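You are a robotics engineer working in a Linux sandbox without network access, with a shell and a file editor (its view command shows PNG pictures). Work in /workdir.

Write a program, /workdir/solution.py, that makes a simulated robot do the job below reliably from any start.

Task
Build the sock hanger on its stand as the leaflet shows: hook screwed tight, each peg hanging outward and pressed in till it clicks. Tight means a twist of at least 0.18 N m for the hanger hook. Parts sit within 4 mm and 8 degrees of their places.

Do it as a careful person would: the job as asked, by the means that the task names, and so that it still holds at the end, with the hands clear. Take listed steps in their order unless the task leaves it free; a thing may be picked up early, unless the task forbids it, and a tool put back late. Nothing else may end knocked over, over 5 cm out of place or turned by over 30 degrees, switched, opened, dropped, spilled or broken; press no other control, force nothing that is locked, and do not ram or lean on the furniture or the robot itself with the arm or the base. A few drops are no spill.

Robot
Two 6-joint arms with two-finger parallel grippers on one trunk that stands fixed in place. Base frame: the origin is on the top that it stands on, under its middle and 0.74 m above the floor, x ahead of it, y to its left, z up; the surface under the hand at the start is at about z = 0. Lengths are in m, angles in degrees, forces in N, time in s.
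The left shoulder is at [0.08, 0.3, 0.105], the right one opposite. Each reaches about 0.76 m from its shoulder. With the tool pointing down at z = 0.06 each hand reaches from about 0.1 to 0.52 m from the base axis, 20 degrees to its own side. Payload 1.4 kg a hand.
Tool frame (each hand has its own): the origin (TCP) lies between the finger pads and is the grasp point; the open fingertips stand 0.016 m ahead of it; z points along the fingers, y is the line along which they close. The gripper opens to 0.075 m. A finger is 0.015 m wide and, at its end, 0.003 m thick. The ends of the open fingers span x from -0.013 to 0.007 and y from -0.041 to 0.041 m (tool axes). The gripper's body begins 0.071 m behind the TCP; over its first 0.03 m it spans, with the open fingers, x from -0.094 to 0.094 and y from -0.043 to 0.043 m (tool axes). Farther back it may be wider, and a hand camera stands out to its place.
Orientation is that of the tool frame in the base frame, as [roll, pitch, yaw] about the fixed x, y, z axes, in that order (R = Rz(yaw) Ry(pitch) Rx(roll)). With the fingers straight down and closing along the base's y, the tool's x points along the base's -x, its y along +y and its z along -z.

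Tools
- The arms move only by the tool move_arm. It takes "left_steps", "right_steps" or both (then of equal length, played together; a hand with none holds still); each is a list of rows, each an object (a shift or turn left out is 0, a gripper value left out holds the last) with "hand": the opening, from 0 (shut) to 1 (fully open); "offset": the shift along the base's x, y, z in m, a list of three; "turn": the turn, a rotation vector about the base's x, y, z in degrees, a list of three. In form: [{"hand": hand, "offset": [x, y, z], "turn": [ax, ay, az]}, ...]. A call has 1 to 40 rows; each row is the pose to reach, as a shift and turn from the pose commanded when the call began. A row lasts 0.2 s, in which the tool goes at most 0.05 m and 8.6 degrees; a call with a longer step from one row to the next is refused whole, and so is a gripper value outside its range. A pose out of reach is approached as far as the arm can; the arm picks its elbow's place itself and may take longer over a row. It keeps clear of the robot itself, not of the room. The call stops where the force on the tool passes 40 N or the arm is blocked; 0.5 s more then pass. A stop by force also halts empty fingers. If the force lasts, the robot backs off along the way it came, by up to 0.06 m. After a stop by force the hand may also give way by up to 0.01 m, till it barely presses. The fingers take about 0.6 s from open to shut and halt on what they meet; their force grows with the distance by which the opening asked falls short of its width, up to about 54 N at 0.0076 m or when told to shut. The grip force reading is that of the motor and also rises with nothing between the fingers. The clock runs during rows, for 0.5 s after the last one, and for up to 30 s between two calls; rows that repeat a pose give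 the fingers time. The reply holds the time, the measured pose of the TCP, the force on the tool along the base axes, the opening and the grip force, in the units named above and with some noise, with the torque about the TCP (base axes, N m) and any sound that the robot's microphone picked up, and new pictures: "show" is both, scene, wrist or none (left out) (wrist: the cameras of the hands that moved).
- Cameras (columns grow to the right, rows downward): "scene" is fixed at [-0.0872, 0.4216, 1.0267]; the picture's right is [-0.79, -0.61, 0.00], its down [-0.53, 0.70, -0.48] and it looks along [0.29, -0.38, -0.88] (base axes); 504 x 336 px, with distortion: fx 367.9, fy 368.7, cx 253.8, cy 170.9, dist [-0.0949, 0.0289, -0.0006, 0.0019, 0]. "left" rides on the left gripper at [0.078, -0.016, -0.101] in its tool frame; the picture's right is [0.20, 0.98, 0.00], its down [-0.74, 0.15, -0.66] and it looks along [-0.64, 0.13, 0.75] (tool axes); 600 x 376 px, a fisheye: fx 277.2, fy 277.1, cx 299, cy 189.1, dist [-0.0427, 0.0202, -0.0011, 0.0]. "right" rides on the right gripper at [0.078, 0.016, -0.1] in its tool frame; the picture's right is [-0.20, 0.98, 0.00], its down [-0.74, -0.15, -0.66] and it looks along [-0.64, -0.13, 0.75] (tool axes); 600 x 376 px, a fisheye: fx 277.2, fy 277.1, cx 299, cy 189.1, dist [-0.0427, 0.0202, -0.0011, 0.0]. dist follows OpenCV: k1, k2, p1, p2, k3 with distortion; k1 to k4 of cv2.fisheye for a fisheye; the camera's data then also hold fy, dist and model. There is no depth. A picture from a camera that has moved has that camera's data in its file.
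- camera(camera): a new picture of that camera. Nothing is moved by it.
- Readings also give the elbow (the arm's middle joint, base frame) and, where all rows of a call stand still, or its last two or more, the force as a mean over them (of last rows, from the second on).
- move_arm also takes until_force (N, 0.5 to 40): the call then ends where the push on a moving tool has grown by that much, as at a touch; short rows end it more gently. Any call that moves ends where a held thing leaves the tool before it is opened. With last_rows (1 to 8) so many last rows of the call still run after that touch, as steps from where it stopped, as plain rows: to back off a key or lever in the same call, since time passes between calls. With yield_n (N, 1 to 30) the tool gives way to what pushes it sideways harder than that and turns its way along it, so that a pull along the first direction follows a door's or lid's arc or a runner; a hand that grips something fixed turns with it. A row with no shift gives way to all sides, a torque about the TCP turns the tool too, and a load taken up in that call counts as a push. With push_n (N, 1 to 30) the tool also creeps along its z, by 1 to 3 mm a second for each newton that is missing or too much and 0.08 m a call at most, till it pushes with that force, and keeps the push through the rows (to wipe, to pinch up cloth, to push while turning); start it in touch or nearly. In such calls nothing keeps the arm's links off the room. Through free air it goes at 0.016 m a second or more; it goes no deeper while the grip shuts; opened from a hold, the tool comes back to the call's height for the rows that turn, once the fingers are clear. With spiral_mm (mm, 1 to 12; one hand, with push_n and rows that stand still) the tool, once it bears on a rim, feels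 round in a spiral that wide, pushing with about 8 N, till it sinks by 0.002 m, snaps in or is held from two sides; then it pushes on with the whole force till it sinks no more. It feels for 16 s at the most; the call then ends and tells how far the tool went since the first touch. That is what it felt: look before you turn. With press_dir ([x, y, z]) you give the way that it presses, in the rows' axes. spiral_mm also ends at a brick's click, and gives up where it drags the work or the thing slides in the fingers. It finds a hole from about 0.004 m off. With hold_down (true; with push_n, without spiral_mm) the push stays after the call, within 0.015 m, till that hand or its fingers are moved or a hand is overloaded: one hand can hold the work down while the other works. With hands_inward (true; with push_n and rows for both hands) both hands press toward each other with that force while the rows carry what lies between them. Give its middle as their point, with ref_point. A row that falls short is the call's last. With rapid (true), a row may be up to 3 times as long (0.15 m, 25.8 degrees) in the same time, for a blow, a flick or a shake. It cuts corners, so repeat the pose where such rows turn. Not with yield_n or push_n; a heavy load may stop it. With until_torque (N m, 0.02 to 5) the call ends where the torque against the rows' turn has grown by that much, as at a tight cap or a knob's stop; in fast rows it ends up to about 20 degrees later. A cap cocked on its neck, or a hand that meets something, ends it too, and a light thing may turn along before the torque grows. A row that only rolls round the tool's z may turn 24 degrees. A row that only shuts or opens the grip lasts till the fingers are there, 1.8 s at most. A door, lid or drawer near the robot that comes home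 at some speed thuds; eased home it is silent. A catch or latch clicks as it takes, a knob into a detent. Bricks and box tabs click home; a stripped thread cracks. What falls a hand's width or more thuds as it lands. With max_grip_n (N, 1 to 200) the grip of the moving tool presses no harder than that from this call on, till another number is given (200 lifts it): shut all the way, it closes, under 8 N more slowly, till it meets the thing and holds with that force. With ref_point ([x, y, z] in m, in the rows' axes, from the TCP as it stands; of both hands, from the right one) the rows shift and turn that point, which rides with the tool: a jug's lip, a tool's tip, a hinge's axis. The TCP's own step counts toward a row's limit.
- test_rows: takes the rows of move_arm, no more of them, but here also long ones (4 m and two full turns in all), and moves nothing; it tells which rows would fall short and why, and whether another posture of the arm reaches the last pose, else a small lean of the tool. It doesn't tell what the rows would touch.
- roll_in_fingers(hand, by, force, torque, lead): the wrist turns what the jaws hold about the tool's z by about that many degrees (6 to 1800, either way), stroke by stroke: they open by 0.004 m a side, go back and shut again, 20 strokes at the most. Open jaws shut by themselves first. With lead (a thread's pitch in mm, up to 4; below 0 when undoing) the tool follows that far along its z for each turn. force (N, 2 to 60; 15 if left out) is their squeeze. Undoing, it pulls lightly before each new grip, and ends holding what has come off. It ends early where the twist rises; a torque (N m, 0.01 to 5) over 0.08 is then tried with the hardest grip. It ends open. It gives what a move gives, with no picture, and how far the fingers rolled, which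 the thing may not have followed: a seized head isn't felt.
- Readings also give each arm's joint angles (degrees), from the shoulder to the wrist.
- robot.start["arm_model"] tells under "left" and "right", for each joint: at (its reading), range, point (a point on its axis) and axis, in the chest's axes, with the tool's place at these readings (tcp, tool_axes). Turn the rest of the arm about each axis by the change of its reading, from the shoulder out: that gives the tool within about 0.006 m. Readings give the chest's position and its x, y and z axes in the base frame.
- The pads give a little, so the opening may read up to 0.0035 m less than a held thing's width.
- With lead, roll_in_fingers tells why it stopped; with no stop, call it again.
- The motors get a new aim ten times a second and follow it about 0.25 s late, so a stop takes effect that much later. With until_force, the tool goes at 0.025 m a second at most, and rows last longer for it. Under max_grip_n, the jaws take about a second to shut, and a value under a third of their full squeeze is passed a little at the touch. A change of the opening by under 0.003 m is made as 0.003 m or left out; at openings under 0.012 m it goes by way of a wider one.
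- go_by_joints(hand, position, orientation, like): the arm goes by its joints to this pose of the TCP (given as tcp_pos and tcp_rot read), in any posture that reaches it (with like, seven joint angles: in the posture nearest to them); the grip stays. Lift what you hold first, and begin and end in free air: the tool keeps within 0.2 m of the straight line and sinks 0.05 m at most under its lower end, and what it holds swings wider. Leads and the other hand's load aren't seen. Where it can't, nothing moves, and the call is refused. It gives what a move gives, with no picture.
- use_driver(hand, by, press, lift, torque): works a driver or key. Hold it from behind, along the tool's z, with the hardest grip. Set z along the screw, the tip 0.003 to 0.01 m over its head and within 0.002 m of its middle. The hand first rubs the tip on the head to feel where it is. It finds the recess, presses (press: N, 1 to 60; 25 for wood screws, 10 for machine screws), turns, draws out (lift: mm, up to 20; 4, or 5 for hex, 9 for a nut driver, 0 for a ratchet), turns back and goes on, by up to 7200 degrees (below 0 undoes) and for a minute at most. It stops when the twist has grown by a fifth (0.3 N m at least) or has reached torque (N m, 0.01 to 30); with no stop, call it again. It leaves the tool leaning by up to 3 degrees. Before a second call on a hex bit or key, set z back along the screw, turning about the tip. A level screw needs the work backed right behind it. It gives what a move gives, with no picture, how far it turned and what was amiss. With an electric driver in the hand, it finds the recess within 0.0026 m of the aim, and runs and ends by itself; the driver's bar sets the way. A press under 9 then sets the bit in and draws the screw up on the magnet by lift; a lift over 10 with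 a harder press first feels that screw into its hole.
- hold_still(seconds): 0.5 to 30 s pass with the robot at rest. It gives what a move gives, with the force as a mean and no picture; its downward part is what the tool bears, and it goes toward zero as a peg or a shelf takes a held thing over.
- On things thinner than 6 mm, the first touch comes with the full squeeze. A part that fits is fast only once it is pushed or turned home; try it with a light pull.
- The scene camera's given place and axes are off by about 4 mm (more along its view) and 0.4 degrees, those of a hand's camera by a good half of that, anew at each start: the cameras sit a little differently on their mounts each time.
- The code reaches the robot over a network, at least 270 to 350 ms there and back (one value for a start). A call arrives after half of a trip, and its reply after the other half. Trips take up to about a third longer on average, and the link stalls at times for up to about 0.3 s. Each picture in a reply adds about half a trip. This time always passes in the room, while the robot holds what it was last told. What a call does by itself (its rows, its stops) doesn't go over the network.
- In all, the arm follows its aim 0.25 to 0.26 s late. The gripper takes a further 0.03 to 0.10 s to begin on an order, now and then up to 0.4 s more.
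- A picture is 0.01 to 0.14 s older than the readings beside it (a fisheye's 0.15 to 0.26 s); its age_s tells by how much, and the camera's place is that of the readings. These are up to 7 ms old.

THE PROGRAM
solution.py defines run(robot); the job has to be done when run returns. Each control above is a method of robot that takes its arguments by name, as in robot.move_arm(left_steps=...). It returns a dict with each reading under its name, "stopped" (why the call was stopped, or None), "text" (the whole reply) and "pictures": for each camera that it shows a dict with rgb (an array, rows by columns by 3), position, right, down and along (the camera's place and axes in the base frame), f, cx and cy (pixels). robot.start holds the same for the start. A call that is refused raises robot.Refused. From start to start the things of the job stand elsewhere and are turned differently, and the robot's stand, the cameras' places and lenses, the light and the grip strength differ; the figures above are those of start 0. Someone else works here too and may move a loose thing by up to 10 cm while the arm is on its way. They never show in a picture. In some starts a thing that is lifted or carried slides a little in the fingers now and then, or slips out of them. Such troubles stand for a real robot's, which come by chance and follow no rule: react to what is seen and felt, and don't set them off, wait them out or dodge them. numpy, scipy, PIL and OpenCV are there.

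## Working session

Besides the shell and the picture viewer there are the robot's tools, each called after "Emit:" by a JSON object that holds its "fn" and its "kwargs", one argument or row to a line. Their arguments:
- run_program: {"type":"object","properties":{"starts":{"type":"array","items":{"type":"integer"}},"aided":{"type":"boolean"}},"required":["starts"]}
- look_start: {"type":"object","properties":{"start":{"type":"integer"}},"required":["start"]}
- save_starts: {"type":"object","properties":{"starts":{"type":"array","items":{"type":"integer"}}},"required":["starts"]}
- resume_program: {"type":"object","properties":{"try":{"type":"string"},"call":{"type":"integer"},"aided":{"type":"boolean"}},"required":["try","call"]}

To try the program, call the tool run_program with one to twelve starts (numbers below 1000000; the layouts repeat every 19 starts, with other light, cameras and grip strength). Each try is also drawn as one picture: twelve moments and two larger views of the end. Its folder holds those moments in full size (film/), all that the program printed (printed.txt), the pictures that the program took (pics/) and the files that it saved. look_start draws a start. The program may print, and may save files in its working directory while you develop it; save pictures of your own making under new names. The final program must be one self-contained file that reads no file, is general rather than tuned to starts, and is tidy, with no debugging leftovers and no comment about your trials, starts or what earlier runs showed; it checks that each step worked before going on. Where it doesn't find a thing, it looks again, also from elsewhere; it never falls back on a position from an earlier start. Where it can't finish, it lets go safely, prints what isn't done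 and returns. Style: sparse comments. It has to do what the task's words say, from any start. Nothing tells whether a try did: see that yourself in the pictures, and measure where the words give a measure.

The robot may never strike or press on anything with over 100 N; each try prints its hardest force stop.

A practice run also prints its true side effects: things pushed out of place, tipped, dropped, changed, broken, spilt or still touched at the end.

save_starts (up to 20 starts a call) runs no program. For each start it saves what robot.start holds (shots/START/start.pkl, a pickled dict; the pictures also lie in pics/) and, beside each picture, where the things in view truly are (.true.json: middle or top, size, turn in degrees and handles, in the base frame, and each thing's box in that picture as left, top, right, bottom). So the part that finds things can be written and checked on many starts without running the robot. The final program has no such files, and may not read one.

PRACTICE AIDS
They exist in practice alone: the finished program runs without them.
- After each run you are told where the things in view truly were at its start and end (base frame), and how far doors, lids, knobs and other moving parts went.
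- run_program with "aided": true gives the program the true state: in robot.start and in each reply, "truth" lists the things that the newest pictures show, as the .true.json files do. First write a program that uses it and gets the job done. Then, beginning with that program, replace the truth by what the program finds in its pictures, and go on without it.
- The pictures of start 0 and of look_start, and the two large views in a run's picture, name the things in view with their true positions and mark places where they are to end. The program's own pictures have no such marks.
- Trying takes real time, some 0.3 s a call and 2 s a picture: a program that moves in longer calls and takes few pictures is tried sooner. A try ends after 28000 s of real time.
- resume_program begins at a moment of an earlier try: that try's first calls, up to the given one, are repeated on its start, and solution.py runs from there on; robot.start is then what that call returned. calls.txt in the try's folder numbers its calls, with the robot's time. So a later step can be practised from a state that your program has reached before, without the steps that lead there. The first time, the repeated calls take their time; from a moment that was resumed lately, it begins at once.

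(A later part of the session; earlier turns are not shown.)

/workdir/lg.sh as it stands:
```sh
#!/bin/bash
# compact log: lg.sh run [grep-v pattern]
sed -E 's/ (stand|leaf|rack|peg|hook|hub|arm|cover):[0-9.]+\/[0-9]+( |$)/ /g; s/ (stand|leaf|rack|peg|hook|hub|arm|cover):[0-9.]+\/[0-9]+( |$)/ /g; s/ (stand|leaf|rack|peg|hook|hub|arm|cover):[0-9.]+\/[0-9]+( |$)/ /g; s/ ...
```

Emit:
{"fn": "run_program", "kwargs": {
  "starts": [7615,8586]
}}

```text
start 7615: the program ran to its end; ended at 1529 s after 588 calls; force stops 0; side effects: none; picture: runs/035_start7615/film.png
truly, at the start (base frame, m): hanger hub middle [0.29, -0.438, 0.031], turned -113.0 degrees; hub cover middle [0.446, -0.436, 0.009], turned -108.0 degrees; hanger arm middle [0.21, 0.223, 0.008], turned -105.0 degrees; hanger arm middle [0.303, 0.301, 0.008], turned -90.0 degrees; hanger arm middle [0.362, 0.281, 0.008], turned -90.0 degrees; hanger arm middle [0.413, 0.22, 0.008], turned -80.0 degrees; hanger arm middle [0.246, 0.444, 0.008], turned -67.0 degrees; hanger arm middle [0.329, 0.474, 0.008], turned -97.0 degrees; hanger arm middle [0.383, 0.456, 0.008], turned -95.0 degrees; hanger arm middle [0.502, 0.445, 0.008], turned -117.0 degrees; hanger hook middle [0.455, -0.295, 0.054], turned -98.0 degrees; sock peg middle [0.234, -0.217, 0.042], turned -98.0 degrees; sock peg middle [0.283, -0.224, 0.042], turned -98.0 degrees; sock peg middle [0.333, -0.232, 0.042], turned -98.0 degrees; sock peg middle [0.382, -0.239, 0.042], turned -98.0 degrees; sock peg middle [0.224, -0.289, 0.042], turned -98.0 degrees
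truly, at the end (base frame, m): hanger hub middle [0.38, 0.07, 0.101], turned -1.0 degrees; hub cover middle [0.379, 0.07, 0.111], turned -58.0 degrees; hanger arm middle [0.326, 0.017, 0.097], turned -135.0 degrees; hanger arm middle [0.455, 0.069, 0.097], turned 0.0 degrees; hanger arm middle [0.432, 0.016, 0.097], turned -45.0 degrees; hanger arm middle [0.433, 0.123, 0.097], turned 46.0 degrees; hanger arm middle [0.379, -0.005, 0.097], turned -90.0 degrees; hanger arm middle [0.328, 0.124, 0.097], turned 135.0 degrees; hanger arm middle [0.381, 0.145, 0.097], turned 90.0 degrees; hanger arm middle [0.305, 0.07, 0.097], turned -180.0 degrees; hanger hook middle [0.38, 0.069, 0.166], turned -77.0 degrees; sock peg middle [0.472, 0.163, 0.087], turned 46.0 degrees; sock peg middle [0.285, -0.022, 0.087], turned -137.0 degrees; sock peg middle [0.511, 0.069, 0.087], turned 0.0 degrees; sock peg middle [0.288, 0.164, 0.087], turned 135.0 degrees; sock peg middle [0.381, 0.201, 0.087], turned 91.0 degrees
The sock hanger is built: the hook took 0.50 N m, and 8 pegs were heard to click.

start 8586: the program ran to its end; ended at 1429 s after 541 calls; force stops 0; side effects: none; picture: runs/035_start8586/film.png
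truly, at the start (base frame, m): hanger hub middle [0.177, -0.409, 0.031], turned -101.0 degrees; hub cover middle [0.336, -0.44, 0.009], turned -66.0 degrees; hanger arm middle [0.275, 0.249, 0.008], turned -65.0 degrees; hanger arm middle [0.335, 0.238, 0.008], turned -93.0 degrees; hanger arm middle [0.4, 0.227, 0.008], turned -95.0 degrees; hanger arm middle [0.467, 0.213, 0.008], turned -79.0 degrees; hanger arm middle [0.228, 0.391, 0.008], turned -52.0 degrees; hanger arm middle [0.309, 0.461, 0.008], turned -95.0 degrees; hanger arm middle [0.385, 0.439, 0.008], turned -77.0 degrees; hanger arm middle [0.496, 0.432, 0.008], turned -58.0 degrees; hanger hook middle [0.578, -0.258, 0.054], turned -83.0 degrees; sock peg middle [0.345, -0.24, 0.042], turned -83.0 degrees; sock peg middle [0.394, -0.234, 0.042], turned -83.0 degrees; sock peg middle [0.444, -0.228, 0.042], turned -83.0 degrees; sock peg middle [0.494, -0.222, 0.042], turned -83.0 degrees; sock peg middle [0.353, -0.312, 0.042], turned -83.0 degrees
truly, at the end (base frame, m): hanger hub middle [0.38, 0.07, 0.101], turned -1.0 degrees; hub cover middle [0.38, 0.07, 0.111], turned 7.0 degrees; hanger arm middle [0.379, -0.005, 0.097], turned -90.0 degrees; hanger arm middle [0.433, 0.123, 0.097], turned 46.0 degrees; hanger arm middle [0.432, 0.016, 0.097], turned -46.0 degrees; hanger arm middle [0.455, 0.068, 0.097], turned -1.0 degrees; hanger arm middle [0.38, 0.145, 0.097], turned 91.0 degrees; hanger arm middle [0.305, 0.07, 0.097], turned -179.0 degrees; hanger arm middle [0.327, 0.123, 0.097], turned 136.0 degrees; hanger arm middle [0.327, 0.017, 0.097], turned -134.0 degrees; hanger hook middle [0.38, 0.069, 0.166], turned -75.0 degrees; sock peg middle [0.38, 0.201, 0.087], turned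 90.0 degrees; sock peg middle [0.287, -0.024, 0.087], turned -136.0 degrees; sock peg middle [0.379, -0.062, 0.087], turned -91.0 degrees; sock peg middle [0.472, -0.025, 0.087], turned -46.0 degrees; sock peg middle [0.248, 0.069, 0.087], turned -178.0 degrees
Setback: the arm lies otherwise than it seemed.
Setback: the arm lies otherwise than it seemed.
The sock hanger is built: the hook took 0.54 N m, and 8 pegs were heard to click.
```

View /workdir/runs/035_start7615/film.png

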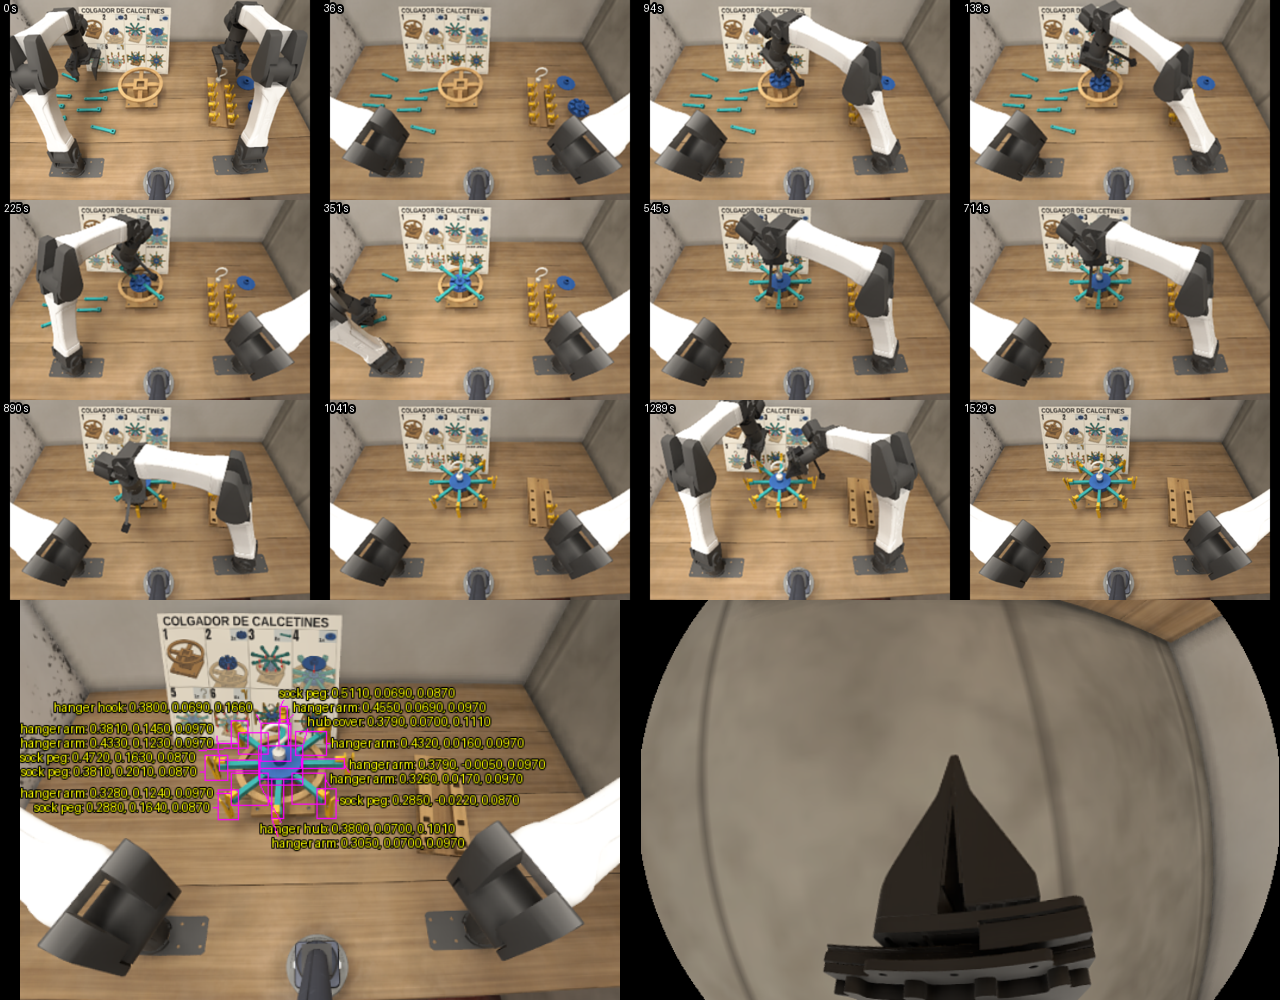

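View /workdir/runs/035_start8586/film.png

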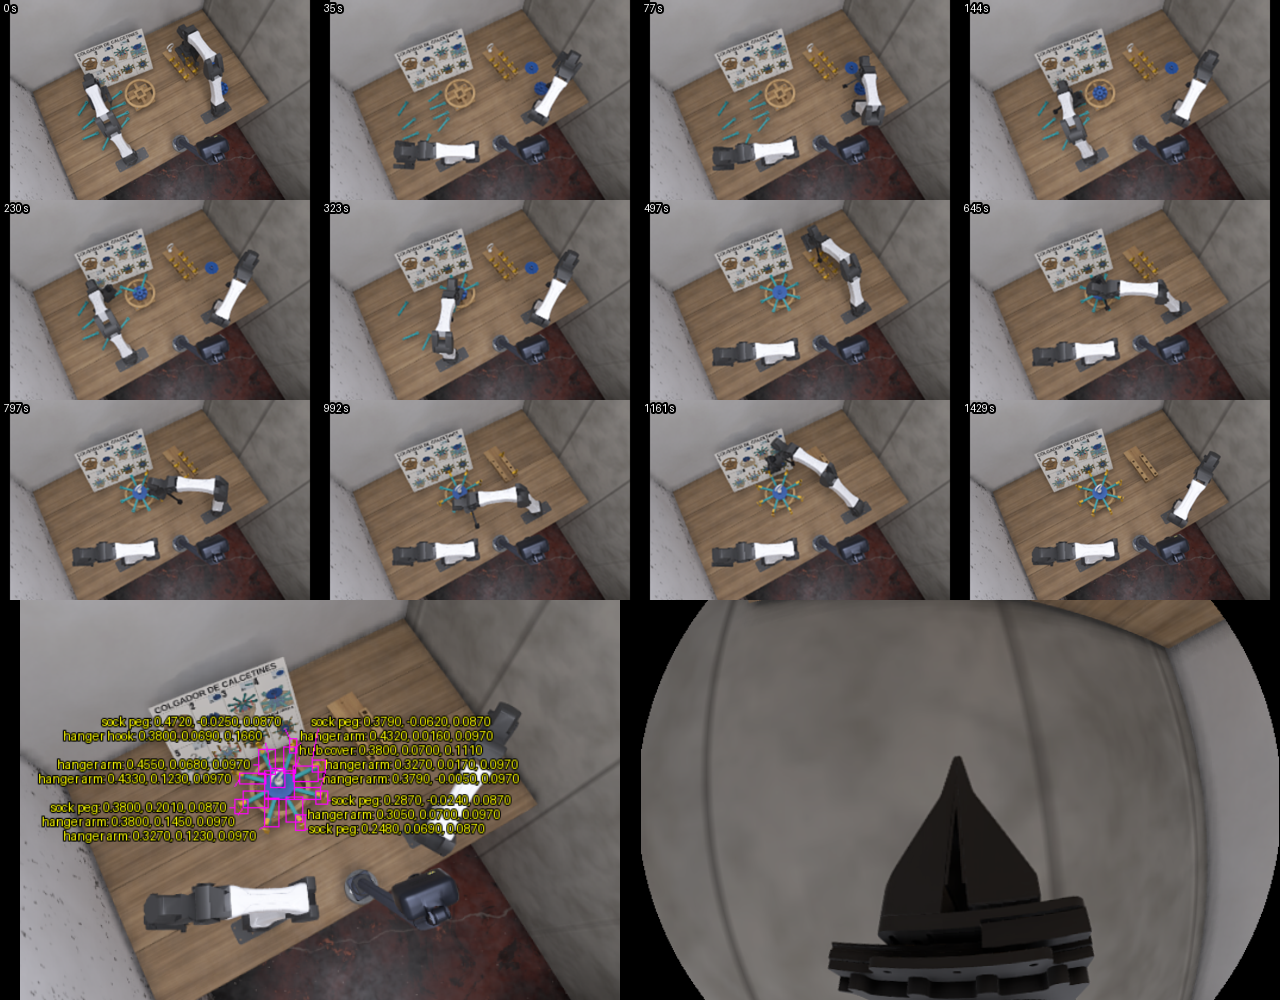

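```bash
cd /workdir; for r in 035_start7615 035_start8586; do ls runs/$r; cat runs/$r/printed.txt | cut -c1-400; wc -l runs/$r/calls.txt; grep -c -i "snap\|click" runs/$r/calls.txt; grep -i -E "stopped|thud|crack|blocked" runs/$r/calls.txt | cut -c1-250 | head; done; cat pegs.py
```

```text
calls.txt
film
film.png
pics
printed.txt
solution.py
The sock hanger is built: the hook took 0.50 N m, and 8 pegs were heard to click.
588 runs/035_start7615/calls.txt
0
calls.txt
film
film.png
pics
printed.txt
solution.py
Setback: the arm lies otherwise than it seemed.
Setback: the arm lies otherwise than it seemed.
The sock hanger is built: the hook took 0.54 N m, and 8 pegs were heard to click.
541 runs/035_start8586/calls.txt
0
import sys,re
for run in sys.argv[1:]:
    print('==',run); cur=None
    for l in open('/workdir/runs/%s/printed.txt'%run):
        if ' PLAN ' in l:
            if cur: print(cur[:330])
            cur=re.sub(r'\[ *-?\d+\.\d* +-?\d+\.\d* +-?\d+\.\d* *\] ','',l.strip(),1)+' :' if 'PLAN peg' in l else None
        elif cur and 'part off' in l: cur+=' '+re.search(r'tip (\S+)',l).group(1)
        elif cur and 'wiggle' in l: cur+='w'
        elif cur and 'SLID' in l: cur+=' SLID'
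        elif cur and 'Setback' in l: cur+=' !!'
    if cur: print(cur[:330])
```

```bash
cd /workdir && for r in 035_start7615 035_start8586; do ls runs/$r/film | tr '\n' ' '; echo; ls runs/$r/pics | grep png | tail -6 | tr '\n' ' '; echo; tail -12 runs/$r/calls.txt | cut -c1-160; done; cat mont.py
```

```text
00_0s.png 01_36s.png 02_94s.png 03_138s.png 04_225s.png 05_351s.png 06_545s.png 07_714s.png 08_890s.png 09_1041s.png 10_1289s.png 11_1529s.png 
611_right.png 612_right.png 623_right.png 628_right.png 634_left.png 645_left.png 
577 1499.9 s move_arm
578 1501.8 s move_arm
579 1503.6 s move_arm
580 1505.3 s move_arm
581 1506.9 s move_arm
582 1508.1 s move_arm
583 1509.8 s move_arm
584 1511.7 s move_arm
585 1513.8 s move_arm
586 1515.3 s move_arm
587 1521.3 s move_arm
588 1528.7 s move_arm
00_0s.png 01_35s.png 02_77s.png 03_144s.png 04_230s.png 05_323s.png 06_497s.png 07_645s.png 08_797s.png 09_992s.png 10_1161s.png 11_1429s.png 
563_right.png 564_right.png 574_right.png 580_right.png 585_left.png 596_left.png 
530 1400.2 s move_arm
531 1401.9 s move_arm
532 1403.5 s move_arm
533 1405.3 s move_arm
534 1406.3 s move_arm
535 1408.7 s move_arm
536 1410.9 s move_arm
537 1413.0 s move_arm
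538 1415.0 s move_arm
539 1416.5 s move_arm
540 1422.7 s move_arm
541 1429.2 s move_arm
import sys,cv2,numpy as np,os
# usage: mont.py out cols scale rot files...
out,cols,sc,rot=sys.argv[1],int(sys.argv[2]),float(sys.argv[3]),int(sys.argv[4])
ims=[]
for f in sys.argv[5:]:
    crop=None
    if '@' in f: f,c=f.split('@'); crop=list(map(int,c.split(',')))
    im=cv2.imread(f)
    if crop: im=im[crop[1]:crop[3],crop[0]:crop[2]]
    if rot and 'scene' not in f: im=im[::-1,::-1]
    im=cv2.resize(im,None,fx=sc,fy=sc,interpolation=cv2.INTER_CUBIC if sc>=1 else cv2.INTER_AREA)
    cv2.putText(im,os.path.basename(f)[:-4],(4,14),0,0.5,(0,255,255),1); ims.append(im)
H=max(i.shape[0] for i in ims);W=max(i.shape[1] for i in ims)
ims=[cv2.copyMakeBorder(i,0,H-i.shape[0],0,W-i.shape[1],0) for i in ims]
while len(ims)%cols: ims.append(ims[0]*0)
cv2.imwrite(out,np.vstack([np.hstack(ims[r:r+cols]) for r in range(0,len(ims),cols)]))
```

```bash
cd /workdir && A=runs/035_start7615; B=runs/035_start8586; python3 -c "
import cv2;print(cv2.imread('$A/film/11_1529s.png').shape,cv2.imread('$B/film/11_1429s.png').shape)"; python3 mont.py /tmp/e1.png 2 1.15 1 $A/pics/612_right.png $A/pics/628_right.png $A/pics/645_left.png $B/pics/564_right.png $B/pics/580_right.png $B/pics/596_left.png; python3 mont.py /tmp/e2.png 2 4 0 $A/film/11_1529s.png@160,70,320,210 $B/film/11_1429s.png@140,85,300,225
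```

```text
(400, 640, 3) (400, 640, 3)
```

View /tmp/e1.png

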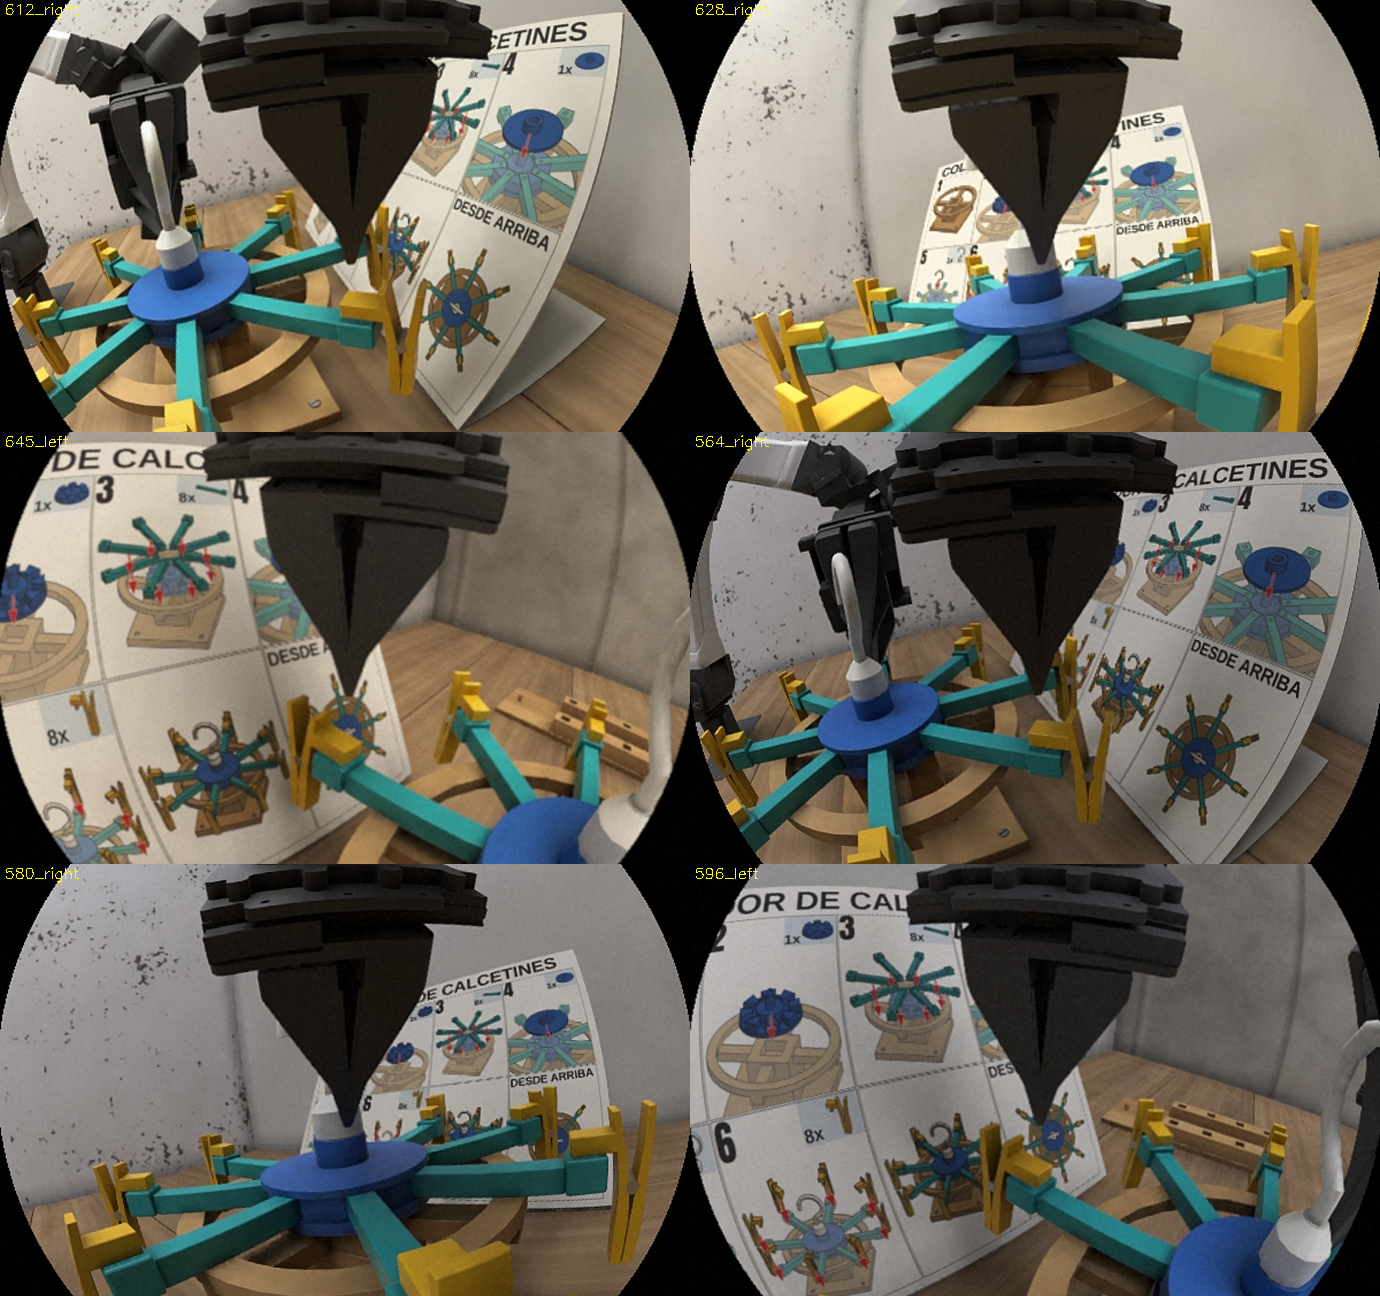

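View /tmp/e2.png

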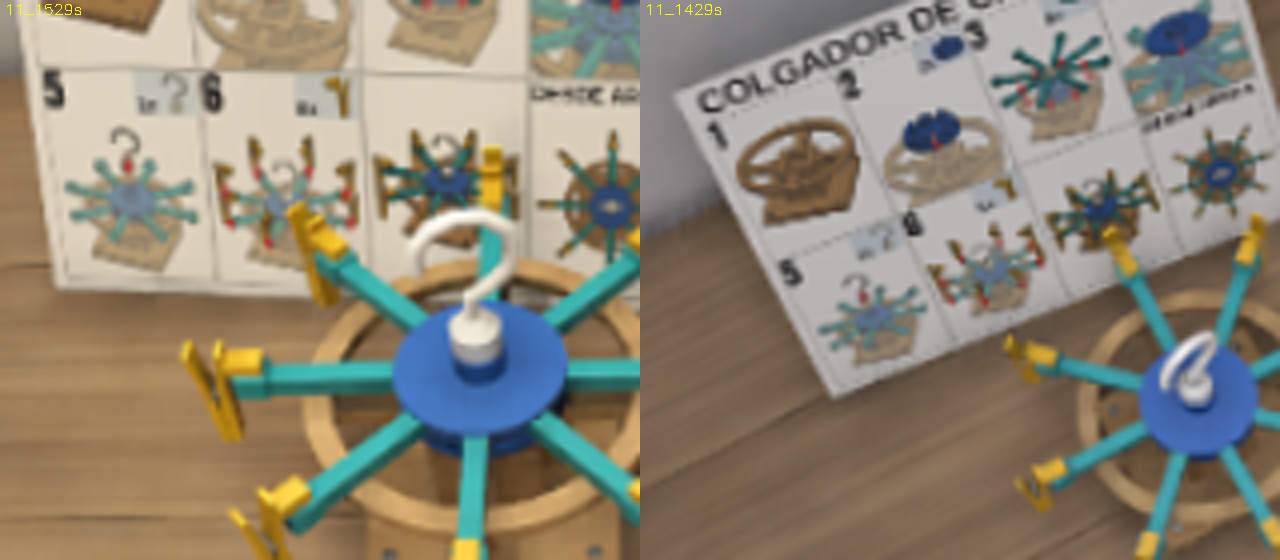

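```bash
cd /workdir && A=runs/035_start7615; B=runs/035_start8586; python3 mont.py /tmp/e2.png 2 3.6 0 $A/film/11_1529s.png@190,90,370,240 $B/film/11_1429s.png@190,110,370,260; cp solution.py old/final_035.py; cmp solution.py $A/solution.py && echo same
```

```text
same
```

View /tmp/e2.png

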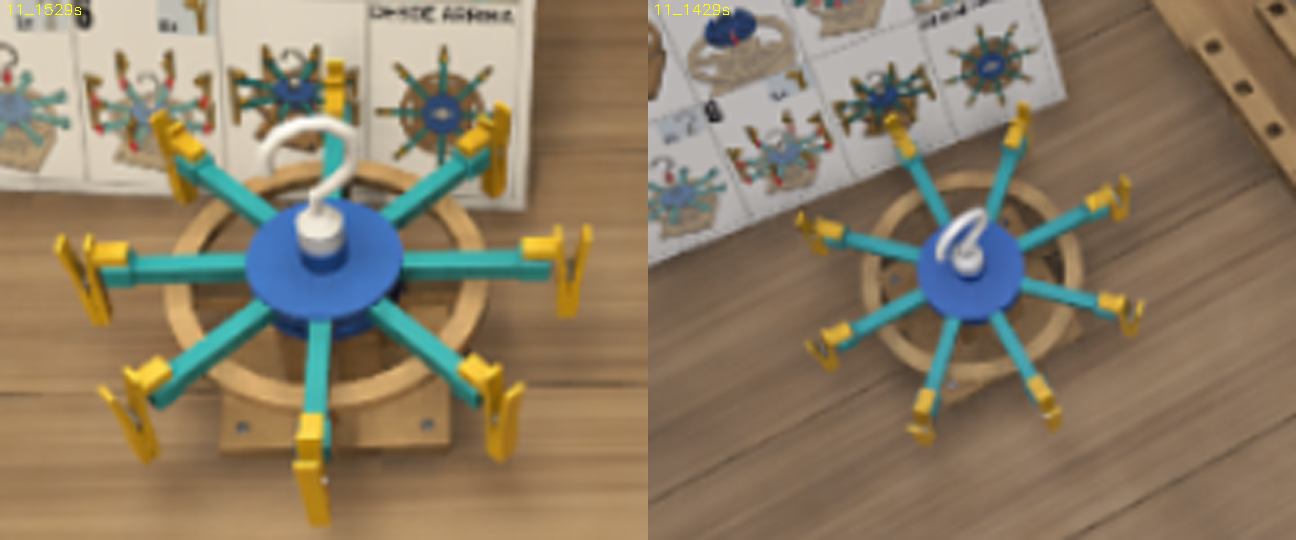

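Emit:
{"fn": "run_program", "kwargs": {
  "starts": [6329,9265]
}}

```text
start 6329: the program ran to its end; ended at 1341 s after 529 calls; force stops 0; side effects: none; picture: runs/036_start6329/film.png
truly, at the start (base frame, m): hanger hub middle [0.196, -0.18, 0.031], turned -103.0 degrees; hub cover middle [0.429, -0.217, 0.009], turned -60.0 degrees; hanger arm middle [0.249, 0.478, 0.008], turned -82.0 degrees; hanger arm middle [0.312, 0.477, 0.008], turned -97.0 degrees; hanger arm middle [0.373, 0.465, 0.008], turned -73.0 degrees; hanger arm middle [0.457, 0.392, 0.008], turned -67.0 degrees; hanger arm middle [0.204, 0.555, 0.008], turned -93.0 degrees; hanger arm middle [0.286, 0.604, 0.008], turned -63.0 degrees; hanger arm middle [0.378, 0.593, 0.008], turned -85.0 degrees; hanger arm middle [0.539, 0.566, 0.008], turned -119.0 degrees; hanger hook middle [0.454, 0.009, 0.054], turned -119.0 degrees; sock peg middle [0.275, 0.16, 0.042], turned -119.0 degrees; sock peg middle [0.319, 0.136, 0.042], turned -119.0 degrees; sock peg middle [0.363, 0.112, 0.042], turned -119.0 degrees; sock peg middle [0.406, 0.088, 0.042], turned -119.0 degrees; sock peg middle [0.24, 0.097, 0.042], turned -119.0 degrees
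truly, at the end (base frame, m): hanger hub middle [0.38, 0.27, 0.101], turned -1.0 degrees; hub cover middle [0.38, 0.27, 0.111], turned -2.0 degrees; hanger arm middle [0.379, 0.195, 0.097], turned -90.0 degrees; hanger arm middle [0.379, 0.345, 0.097], turned 92.0 degrees; hanger arm middle [0.433, 0.323, 0.097], turned 46.0 degrees; hanger arm middle [0.455, 0.271, 0.097], turned 1.0 degrees; hanger arm middle [0.327, 0.323, 0.097], turned 136.0 degrees; hanger arm middle [0.432, 0.217, 0.097], turned -45.0 degrees; hanger arm middle [0.326, 0.218, 0.097], turned -135.0 degrees; hanger arm middle [0.305, 0.27, 0.097], turned -179.0 degrees; hanger hook middle [0.38, 0.27, 0.166], turned -108.0 degrees; sock peg middle [0.286, 0.178, 0.087], turned -135.0 degrees; sock peg middle [0.248, 0.269, 0.087], turned -179.0 degrees; sock peg middle [0.379, 0.139, 0.087], turned -90.0 degrees; sock peg middle [0.511, 0.272, 0.087], turned 2.0 degrees; sock peg middle [0.472, 0.364, 0.087], turned 46.0 degrees
Setback: the right arm was stopped: stopped in row 13 (right hand): the arm was blocked (hand on something outside); the commanded pose is now the measured one.
Setback: the right arm was stopped: stopped in row 13 (right hand): the arm was blocked (hand on something outside); the commanded pose is now the measured one.
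The sock hanger is built: the hook took 0.58 N m, and 8 pegs were heard to click.

start 9265: the program ran to its end; ended at 1343 s after 518 calls; force stops 0; side effects: none; picture: runs/036_start9265/film.png
truly, at the start (base frame, m): hanger hub middle [0.255, -0.209, 0.031], turned -110.0 degrees; hub cover middle [0.411, -0.194, 0.009], turned -115.0 degrees; hanger arm middle [0.268, 0.451, 0.008], turned -120.0 degrees; hanger arm middle [0.337, 0.438, 0.008], turned -97.0 degrees; hanger arm middle [0.385, 0.468, 0.008], turned -91.0 degrees; hanger arm middle [0.439, 0.458, 0.008], turned -77.0 degrees; hanger arm middle [0.16, 0.547, 0.008], turned -71.0 degrees; hanger arm middle [0.266, 0.601, 0.008], turned -100.0 degrees; hanger arm middle [0.374, 0.621, 0.008], turned -69.0 degrees; hanger arm middle [0.442, 0.617, 0.008], turned -100.0 degrees; hanger hook middle [0.437, 0.015, 0.054], turned -104.0 degrees; sock peg middle [0.224, 0.113, 0.042], turned -104.0 degrees; sock peg middle [0.273, 0.101, 0.042], turned -104.0 degrees; sock peg middle [0.322, 0.089, 0.042], turned -104.0 degrees; sock peg middle [0.37, 0.078, 0.042], turned -104.0 degrees; sock peg middle [0.208, 0.043, 0.042], turned -104.0 degrees
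truly, at the end (base frame, m): hub cover middle [0.38, 0.27, 0.111], turned -34.0 degrees; hanger arm middle [0.327, 0.217, 0.097], turned -134.0 degrees; hanger arm middle [0.381, 0.195, 0.097], turned -88.0 degrees; hanger arm middle [0.433, 0.323, 0.097], turned 46.0 degrees; hanger arm middle [0.434, 0.217, 0.097], turned -43.0 degrees; hanger arm middle [0.38, 0.345, 0.097], turned 91.0 degrees; hanger arm middle [0.305, 0.27, 0.097], turned -179.0 degrees; hanger arm middle [0.455, 0.271, 0.097], turned 2.0 degrees; hanger arm middle [0.327, 0.323, 0.097], turned 136.0 degrees; hanger hook middle [0.38, 0.27, 0.166], turned -124.0 degrees; sock peg middle [0.379, 0.402, 0.087], turned 91.0 degrees; sock peg middle [0.473, 0.364, 0.087], turned 46.0 degrees; sock peg middle [0.382, 0.138, 0.087], turned -88.0 degrees; sock peg middle [0.475, 0.178, 0.087], turned -44.0 degrees; sock peg middle [0.287, 0.363, 0.087], turned 135.0 degrees; sock peg middle [0.512, 0.272, 0.087], turned 1.0 degrees
Setback: the right arm was stopped: stopped in row 14 (right hand): the arm was blocked (hand on something outside); the commanded pose is now the measured one.
The sock hanger is built: the hook took 0.52 N m, and 8 pegs were heard to click.
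```

```bash
cd /workdir; cmp solution.py old/final_035.py && echo "solution unchanged"; for r in 036_start6329 036_start9265; do ls runs/$r/film | tr '\n' ' '; echo; cat runs/$r/printed.txt | cut -c1-200; ls runs/$r/pics | grep png | tail -30 | tr '\n' ' '; echo; done
```

```text
solution unchanged
00_0s.png 01_37s.png 02_81s.png 03_142s.png 04_204s.png 05_321s.png 06_452s.png 07_661s.png 08_776s.png 09_958s.png 10_1119s.png 11_1341s.png 
Setback: the right arm was stopped: stopped in row 13 (right hand): the arm was blocked (hand on something outside); the commanded pose is now the measured one.
Setback: the right arm was stopped: stopped in row 13 (right hand): the arm was blocked (hand on something outside); the commanded pose is now the measured one.
The sock hanger is built: the hook took 0.58 N m, and 8 pegs were heard to click.
435_left.png 441_left.png 442_left.png 444_left.png 445_left.png 448_left.png 450_right.png 455_left.png 466_left.png 467_left.png 476_left.png 477_left.png 488_left.png 489_left.png 499_left.png 504_left.png 510_right.png 520_right.png 524_right.png 531_left.png 542_left.png 543_left.png 554_left.png 559_left.png 564_right.png 574_right.png 579_left.png 581_left.png 582_left.png 583_left.png 
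00_0s.png 01_29s.png 02_81s.png 03_130s.png 04_192s.png 05_317s.png 06_435s.png 07_681s.png 08_799s.png 09_934s.png 10_1156s.png 11_1343s.png 
Setback: the right arm was stopped: stopped in row 14 (right hand): the arm was blocked (hand on something outside); the commanded pose is now the measured one.
The sock hanger is built: the hook took 0.52 N m, and 8 pegs were heard to click.
433_left.png 434_left.png 437_left.png 438_left.png 441_left.png 446_left.png 447_left.png 448_left.png 449_left.png 452_left.png 454_right.png 460_left.png 469_left.png 470_left.png 480_left.png 481_left.png 490_left.png 491_left.png 501_left.png 505_right.png 510_left.png 520_left.png 521_left.png 531_left.png 536_left.png 541_right.png 549_right.png 554_right.png 560_left.png 570_left.png 
```

View /workdir/runs/036_start6329/film.png

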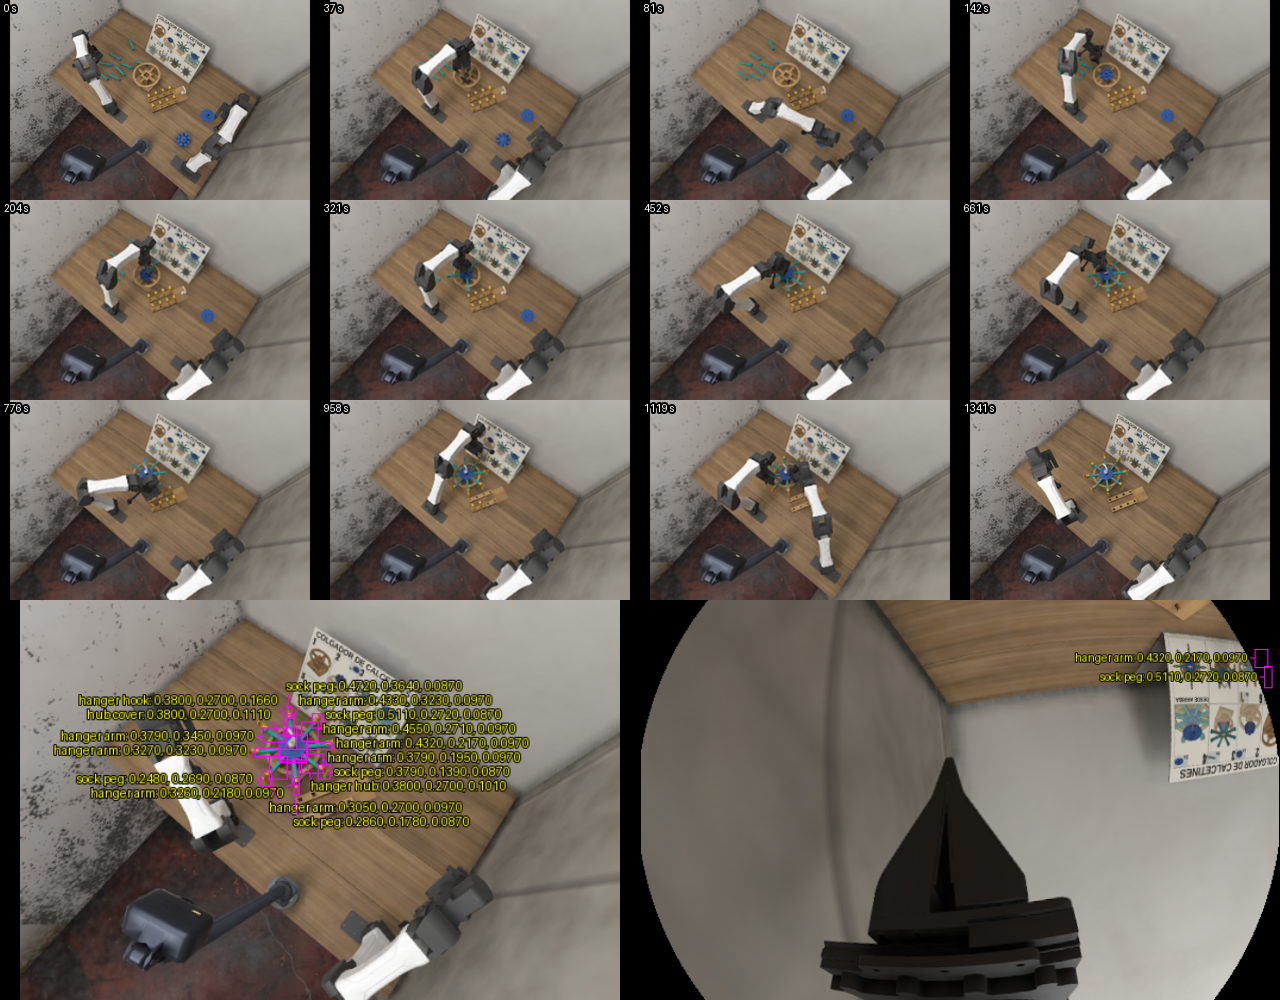

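View /workdir/runs/036_start9265/film.png

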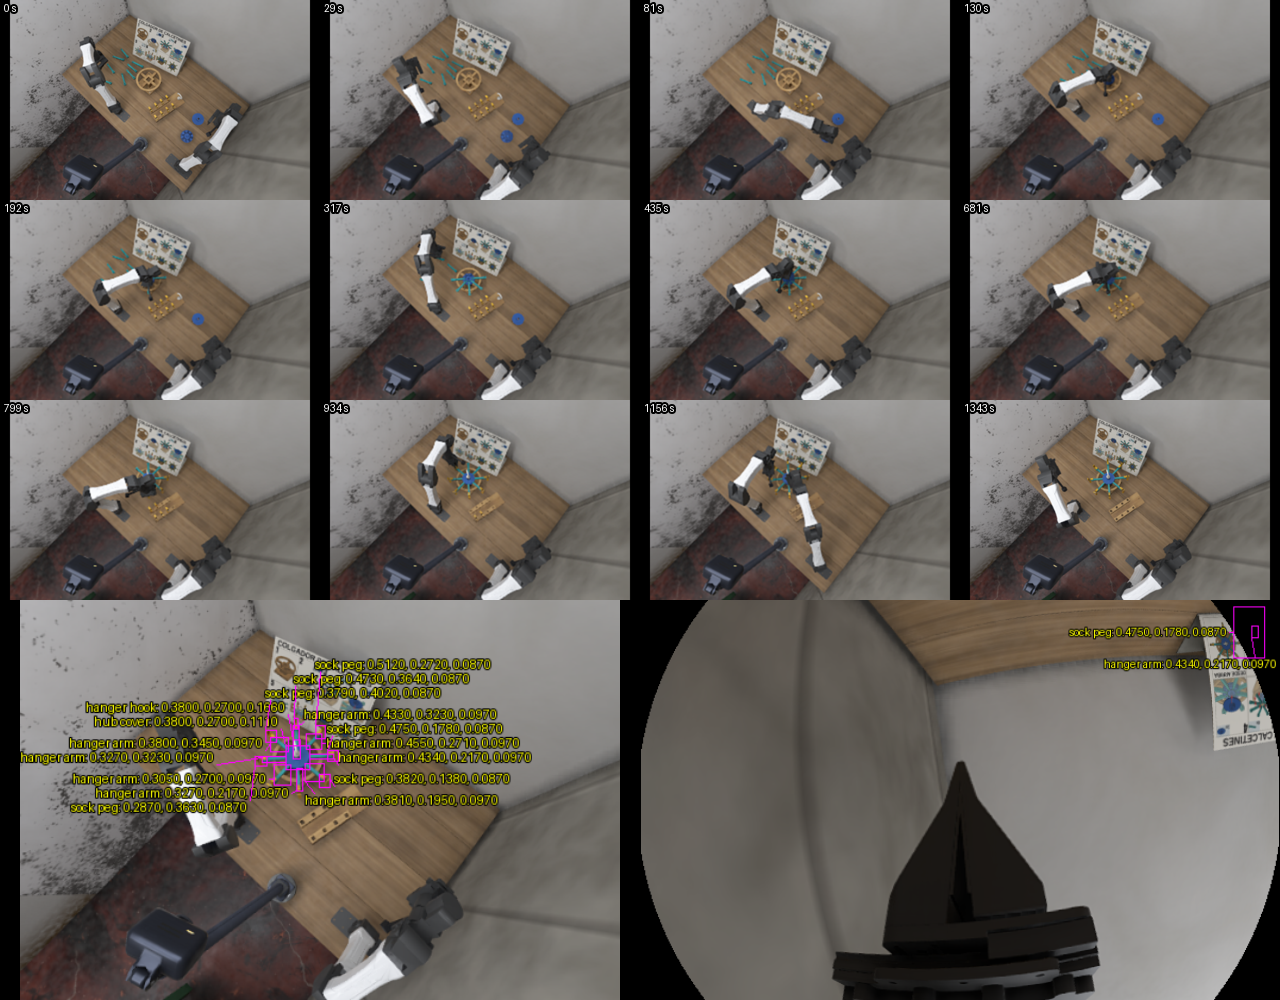

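```bash
cd /workdir && for r in 036_start6329 036_start9265; do echo == $r; head -32 runs/$r/calls.txt | tr '\n' ';'; echo; ls runs/$r/pics | grep png | head -32 | tr '\n' ' '; echo; echo right: $(ls runs/$r/pics | grep right.png | tr '\n' ' '); done; ls runs | grep -E "7621|3812"; for r in $(ls runs | grep -E "7621|3812|7934"); do echo == $r; ./lg.sh $r | grep -E -B3 "blocked" | cut -c1-260 | head -40; done; cat runs/036_start6329/pics/$(ls runs/036_start6329/pics | grep right.json | tail -1)
```

```text
== 036_start6329
1 0.4 s camera;2 9.6 s move_arm;3 12.4 s move_arm;4 13.0 s camera;5 16.7 s move_arm;6 17.1 s camera;7 20.0 s move_arm;8 22.1 s move_arm;9 22.5 s camera;10 26.6 s move_arm;11 28.9 s move_arm;12 32.8 s move_arm;13 37.4 s move_arm;14 42.4 s move_arm;15 48.0 s move_arm;16 52.5 s move_arm;17 56.5 s move_arm;18 61.6 s move_arm;19 66.7 s move_arm;20 75.2 s move_arm;21 77.1 s move_arm;22 79.2 s move_arm;23 80.6 s move_arm;24 82.1 s move_arm;25 83.5 s move_arm;26 90.2 s move_arm;27 92.3 s move_arm;28 93.9 s move_arm;29 94.9 s move_arm;30 97.0 s move_arm;31 102.2 s move_arm;32 111.1 s move_arm;
000_left.png 000_right.png 000_scene.png 001_scene.png 005_scene.png 007_scene.png 011_scene.png 015_left.png 016_left.png 018_left.png 021_right.png 022_right.png 024_right.png 028_left.png 031_left.png 036_left.png 038_left.png 041_left.png 043_left.png 045_left.png 049_left.png 051_left.png 057_left.png 058_left.png 062_left.png 063_left.png 066_left.png 074_left.png 076_left.png 079_left.png 080_left.png 084_left.png 
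right: 000_right.png 021_right.png 022_right.png 024_right.png 450_right.png 510_right.png 520_right.png 524_right.png 564_right.png 574_right.png
== 036_start9265
1 0.4 s camera;2 9.1 s move_arm;3 11.9 s move_arm;4 12.2 s camera;5 17.0 s move_arm;6 17.3 s camera;7 20.1 s move_arm;8 22.2 s move_arm;9 22.5 s camera;10 26.6 s move_arm;11 28.6 s move_arm;12 32.5 s move_arm;13 36.8 s move_arm;14 42.2 s move_arm;15 47.4 s move_arm;16 51.7 s move_arm;17 55.8 s move_arm;18 60.9 s move_arm;19 65.9 s move_arm;20 74.3 s move_arm;21 77.1 s move_arm;22 78.5 s move_arm;23 80.5 s move_arm;24 81.9 s move_arm;25 82.9 s move_arm;26 84.0 s move_arm;27 85.0 s move_arm;28 86.4 s move_arm;29 88.0 s move_arm;30 93.8 s move_arm;31 95.9 s move_arm;32 97.3 s move_arm;
000_left.png 000_right.png 000_scene.png 001_scene.png 005_scene.png 007_scene.png 010_scene.png 014_left.png 015_left.png 017_left.png 021_right.png 022_right.png 024_right.png 028_left.png 030_left.png 032_left.png 041_left.png 043_left.png 046_left.png 048_left.png 049_left.png 053_left.png 055_left.png 058_left.png 059_left.png 061_left.png 064_left.png 065_left.png 068_left.png 073_left.png 074_left.png 077_left.png 
right: 000_right.png 021_right.png 022_right.png 024_right.png 454_right.png 505_right.png 541_right.png 549_right.png 554_right.png
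028_start3812
029_start7621
030_start7621
== 028_start3812
== 029_start7621
[504] bear right miss [0.8 0.1 0.9] rot [ 0. -0.2 0.1] F [-0.3 -0.9 -1. ]
[505] bear right miss [-1.5 -2. -1.1] rot [ 0. 0.4 -0.1] F [-2.3 -2.8 3.7]
[506] bear right miss [-1.7 -0.8 -3.6] rot [0.1 0.7 0.1] F [-0.4 -0.8 9.1]
[507] move_arm stopped: stopped in row 8 (right hand): the arm was blocked (hand on something outside); the commanded pose is now the measured one ['stops so far: 1', 'st
--
[520] bear right miss [-1.9 -0.4 -0.7] rot [-0. 0.5 0.4] F [2.4 1.6 4.3]
[521] move_arm stopped: None ['stops so far: 1']
[521] bear right miss [-0.2 0.2 -3.4] rot [0.1 0.4 0.3] F [-7.5 -5.8 6. ]
[522] move_arm stopped: stopped in row 7 (right hand): the arm was blocked (hand on something outside); the commanded pose is now the measured one ['stops so far: 2', 'st
== 030_start7621
[23] load 2.3 lag [ 6.5 8. 24.5] miss [-0.2 0.2 -0.3] F [-1.6 -3.2 1.3] left [145.3 479.3 306.8]
[24] load 4.7 lag [13.8 17.1 47.7] miss [-0. -0.4 -1.1] F [0.6 0.1 5. ] left [145.3 479.3 306.8]
[25] load 7.0 lag [21.5 27.2 69.3] miss [-0.3 -0.6 -2.3] F [-1.1 -2. 7. ] left [145.3 479.3 306.8]
[26] move_arm stopped: stopped in row 5 (right hand): the arm was blocked (hand on something outside); the commanded pose is now the measured one ['stops so far: 1', 'sto
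--
[33] load 3.1 lag [ 4.6 6.8 26.9] miss [-1. -0.9 -1.2] F [-2. -2.8 3.1] left [145.6 479.2 306.8]
[34] move_arm stopped: None ['stops so far: 1']
[34] load 6.2 lag [13.8 19.1 58. ] miss [-0.8 -1.7 -2.4] F [-1.2 -0.7 11.1] left [145.6 479.2 306.8]
[35] move_arm stopped: stopped in row 6 (right hand): the arm was blocked (hand on something outside); the commanded pose is now the measured one ['stops so far: 2', 'sto
--
[42] load 4.7 lag [ 9.4 13.5 42.3] miss [-0.9 -0.9 -1.3] F [1. 2.5 7.1] left [145.8 479.1 306.8]
[43] move_arm stopped: None ['stops so far: 2']
[43] load 9.3 lag [23. 35.5 85.7] miss [-2.5 -0.9 -3.6] F [-1. -2.1 13.8] left [145.7 479.2 306.8]
[44] move_arm stopped: stopped in row 9 (right hand): the arm was blocked (hand on something outside); the commanded pose is now the measured one ['stops so far: 3', 'sto
--
[49] SIZE 0.1 give 277.9 room 43.01726984809623
[50] move_arm stopped: None ['stops so far: 3']
[50] load 0.0 lag [-4.2 -3. -3.8] miss [-1.2 0. -0.1] F [0.5 0.7 1.7] left [145.9 479.1 306.9]
[51] move_arm stopped: stopped in row 18 (right hand): the arm was blocked (hand on something outside); the commanded pose is now the measured one ['stops so far: 4', 'st
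== 033_start7934
[585] bear right miss [-0.1 -1.9 -0.8] rot [ 0.4 0.4 -0.4] F [1.9 0.7 7.5]
[586] bear right miss [-0.1 -2.4 -2.1] rot [ 0.6 1. -0.2] F [-1.9 -0.3 10.3]
[587] bear right miss [-0.6 -2.1 -2.7] rot [ 0.7 0.9 -0.1] F [ 0.7 0.4 14. ]
[588] move_arm stopped: stopped in row 11 (right hand): the arm was blocked (hand on something outside); the commanded pose is now the measured one ['heard: snap', 'stops
--
[590] move_arm stopped: None ['stops so far: 1']
[591] move_arm stopped: None ['stops so far: 1']
[592] move_arm stopped: None ['stops so far: 1']
Setback: the right arm was stopped: stopped in row 11 (right hand): the arm was blocked (hand on something outside); the commanded pose is now the measured one.
{"position": [0.2692, 0.0881, 0.1705], "right": [-0.3917, 0.917, 0.0767], "down": [0.2345, 0.0189, 0.9719], "along": [0.8897, 0.3987, -0.2223], "f": 277.2, "cx": 299.0, "cy": 189.1, "fy": 277.1, "dist": [-0.0427, 0.0202, -0.0011, 0.0], "model": "fisheye", "age_s": 0.198}
```

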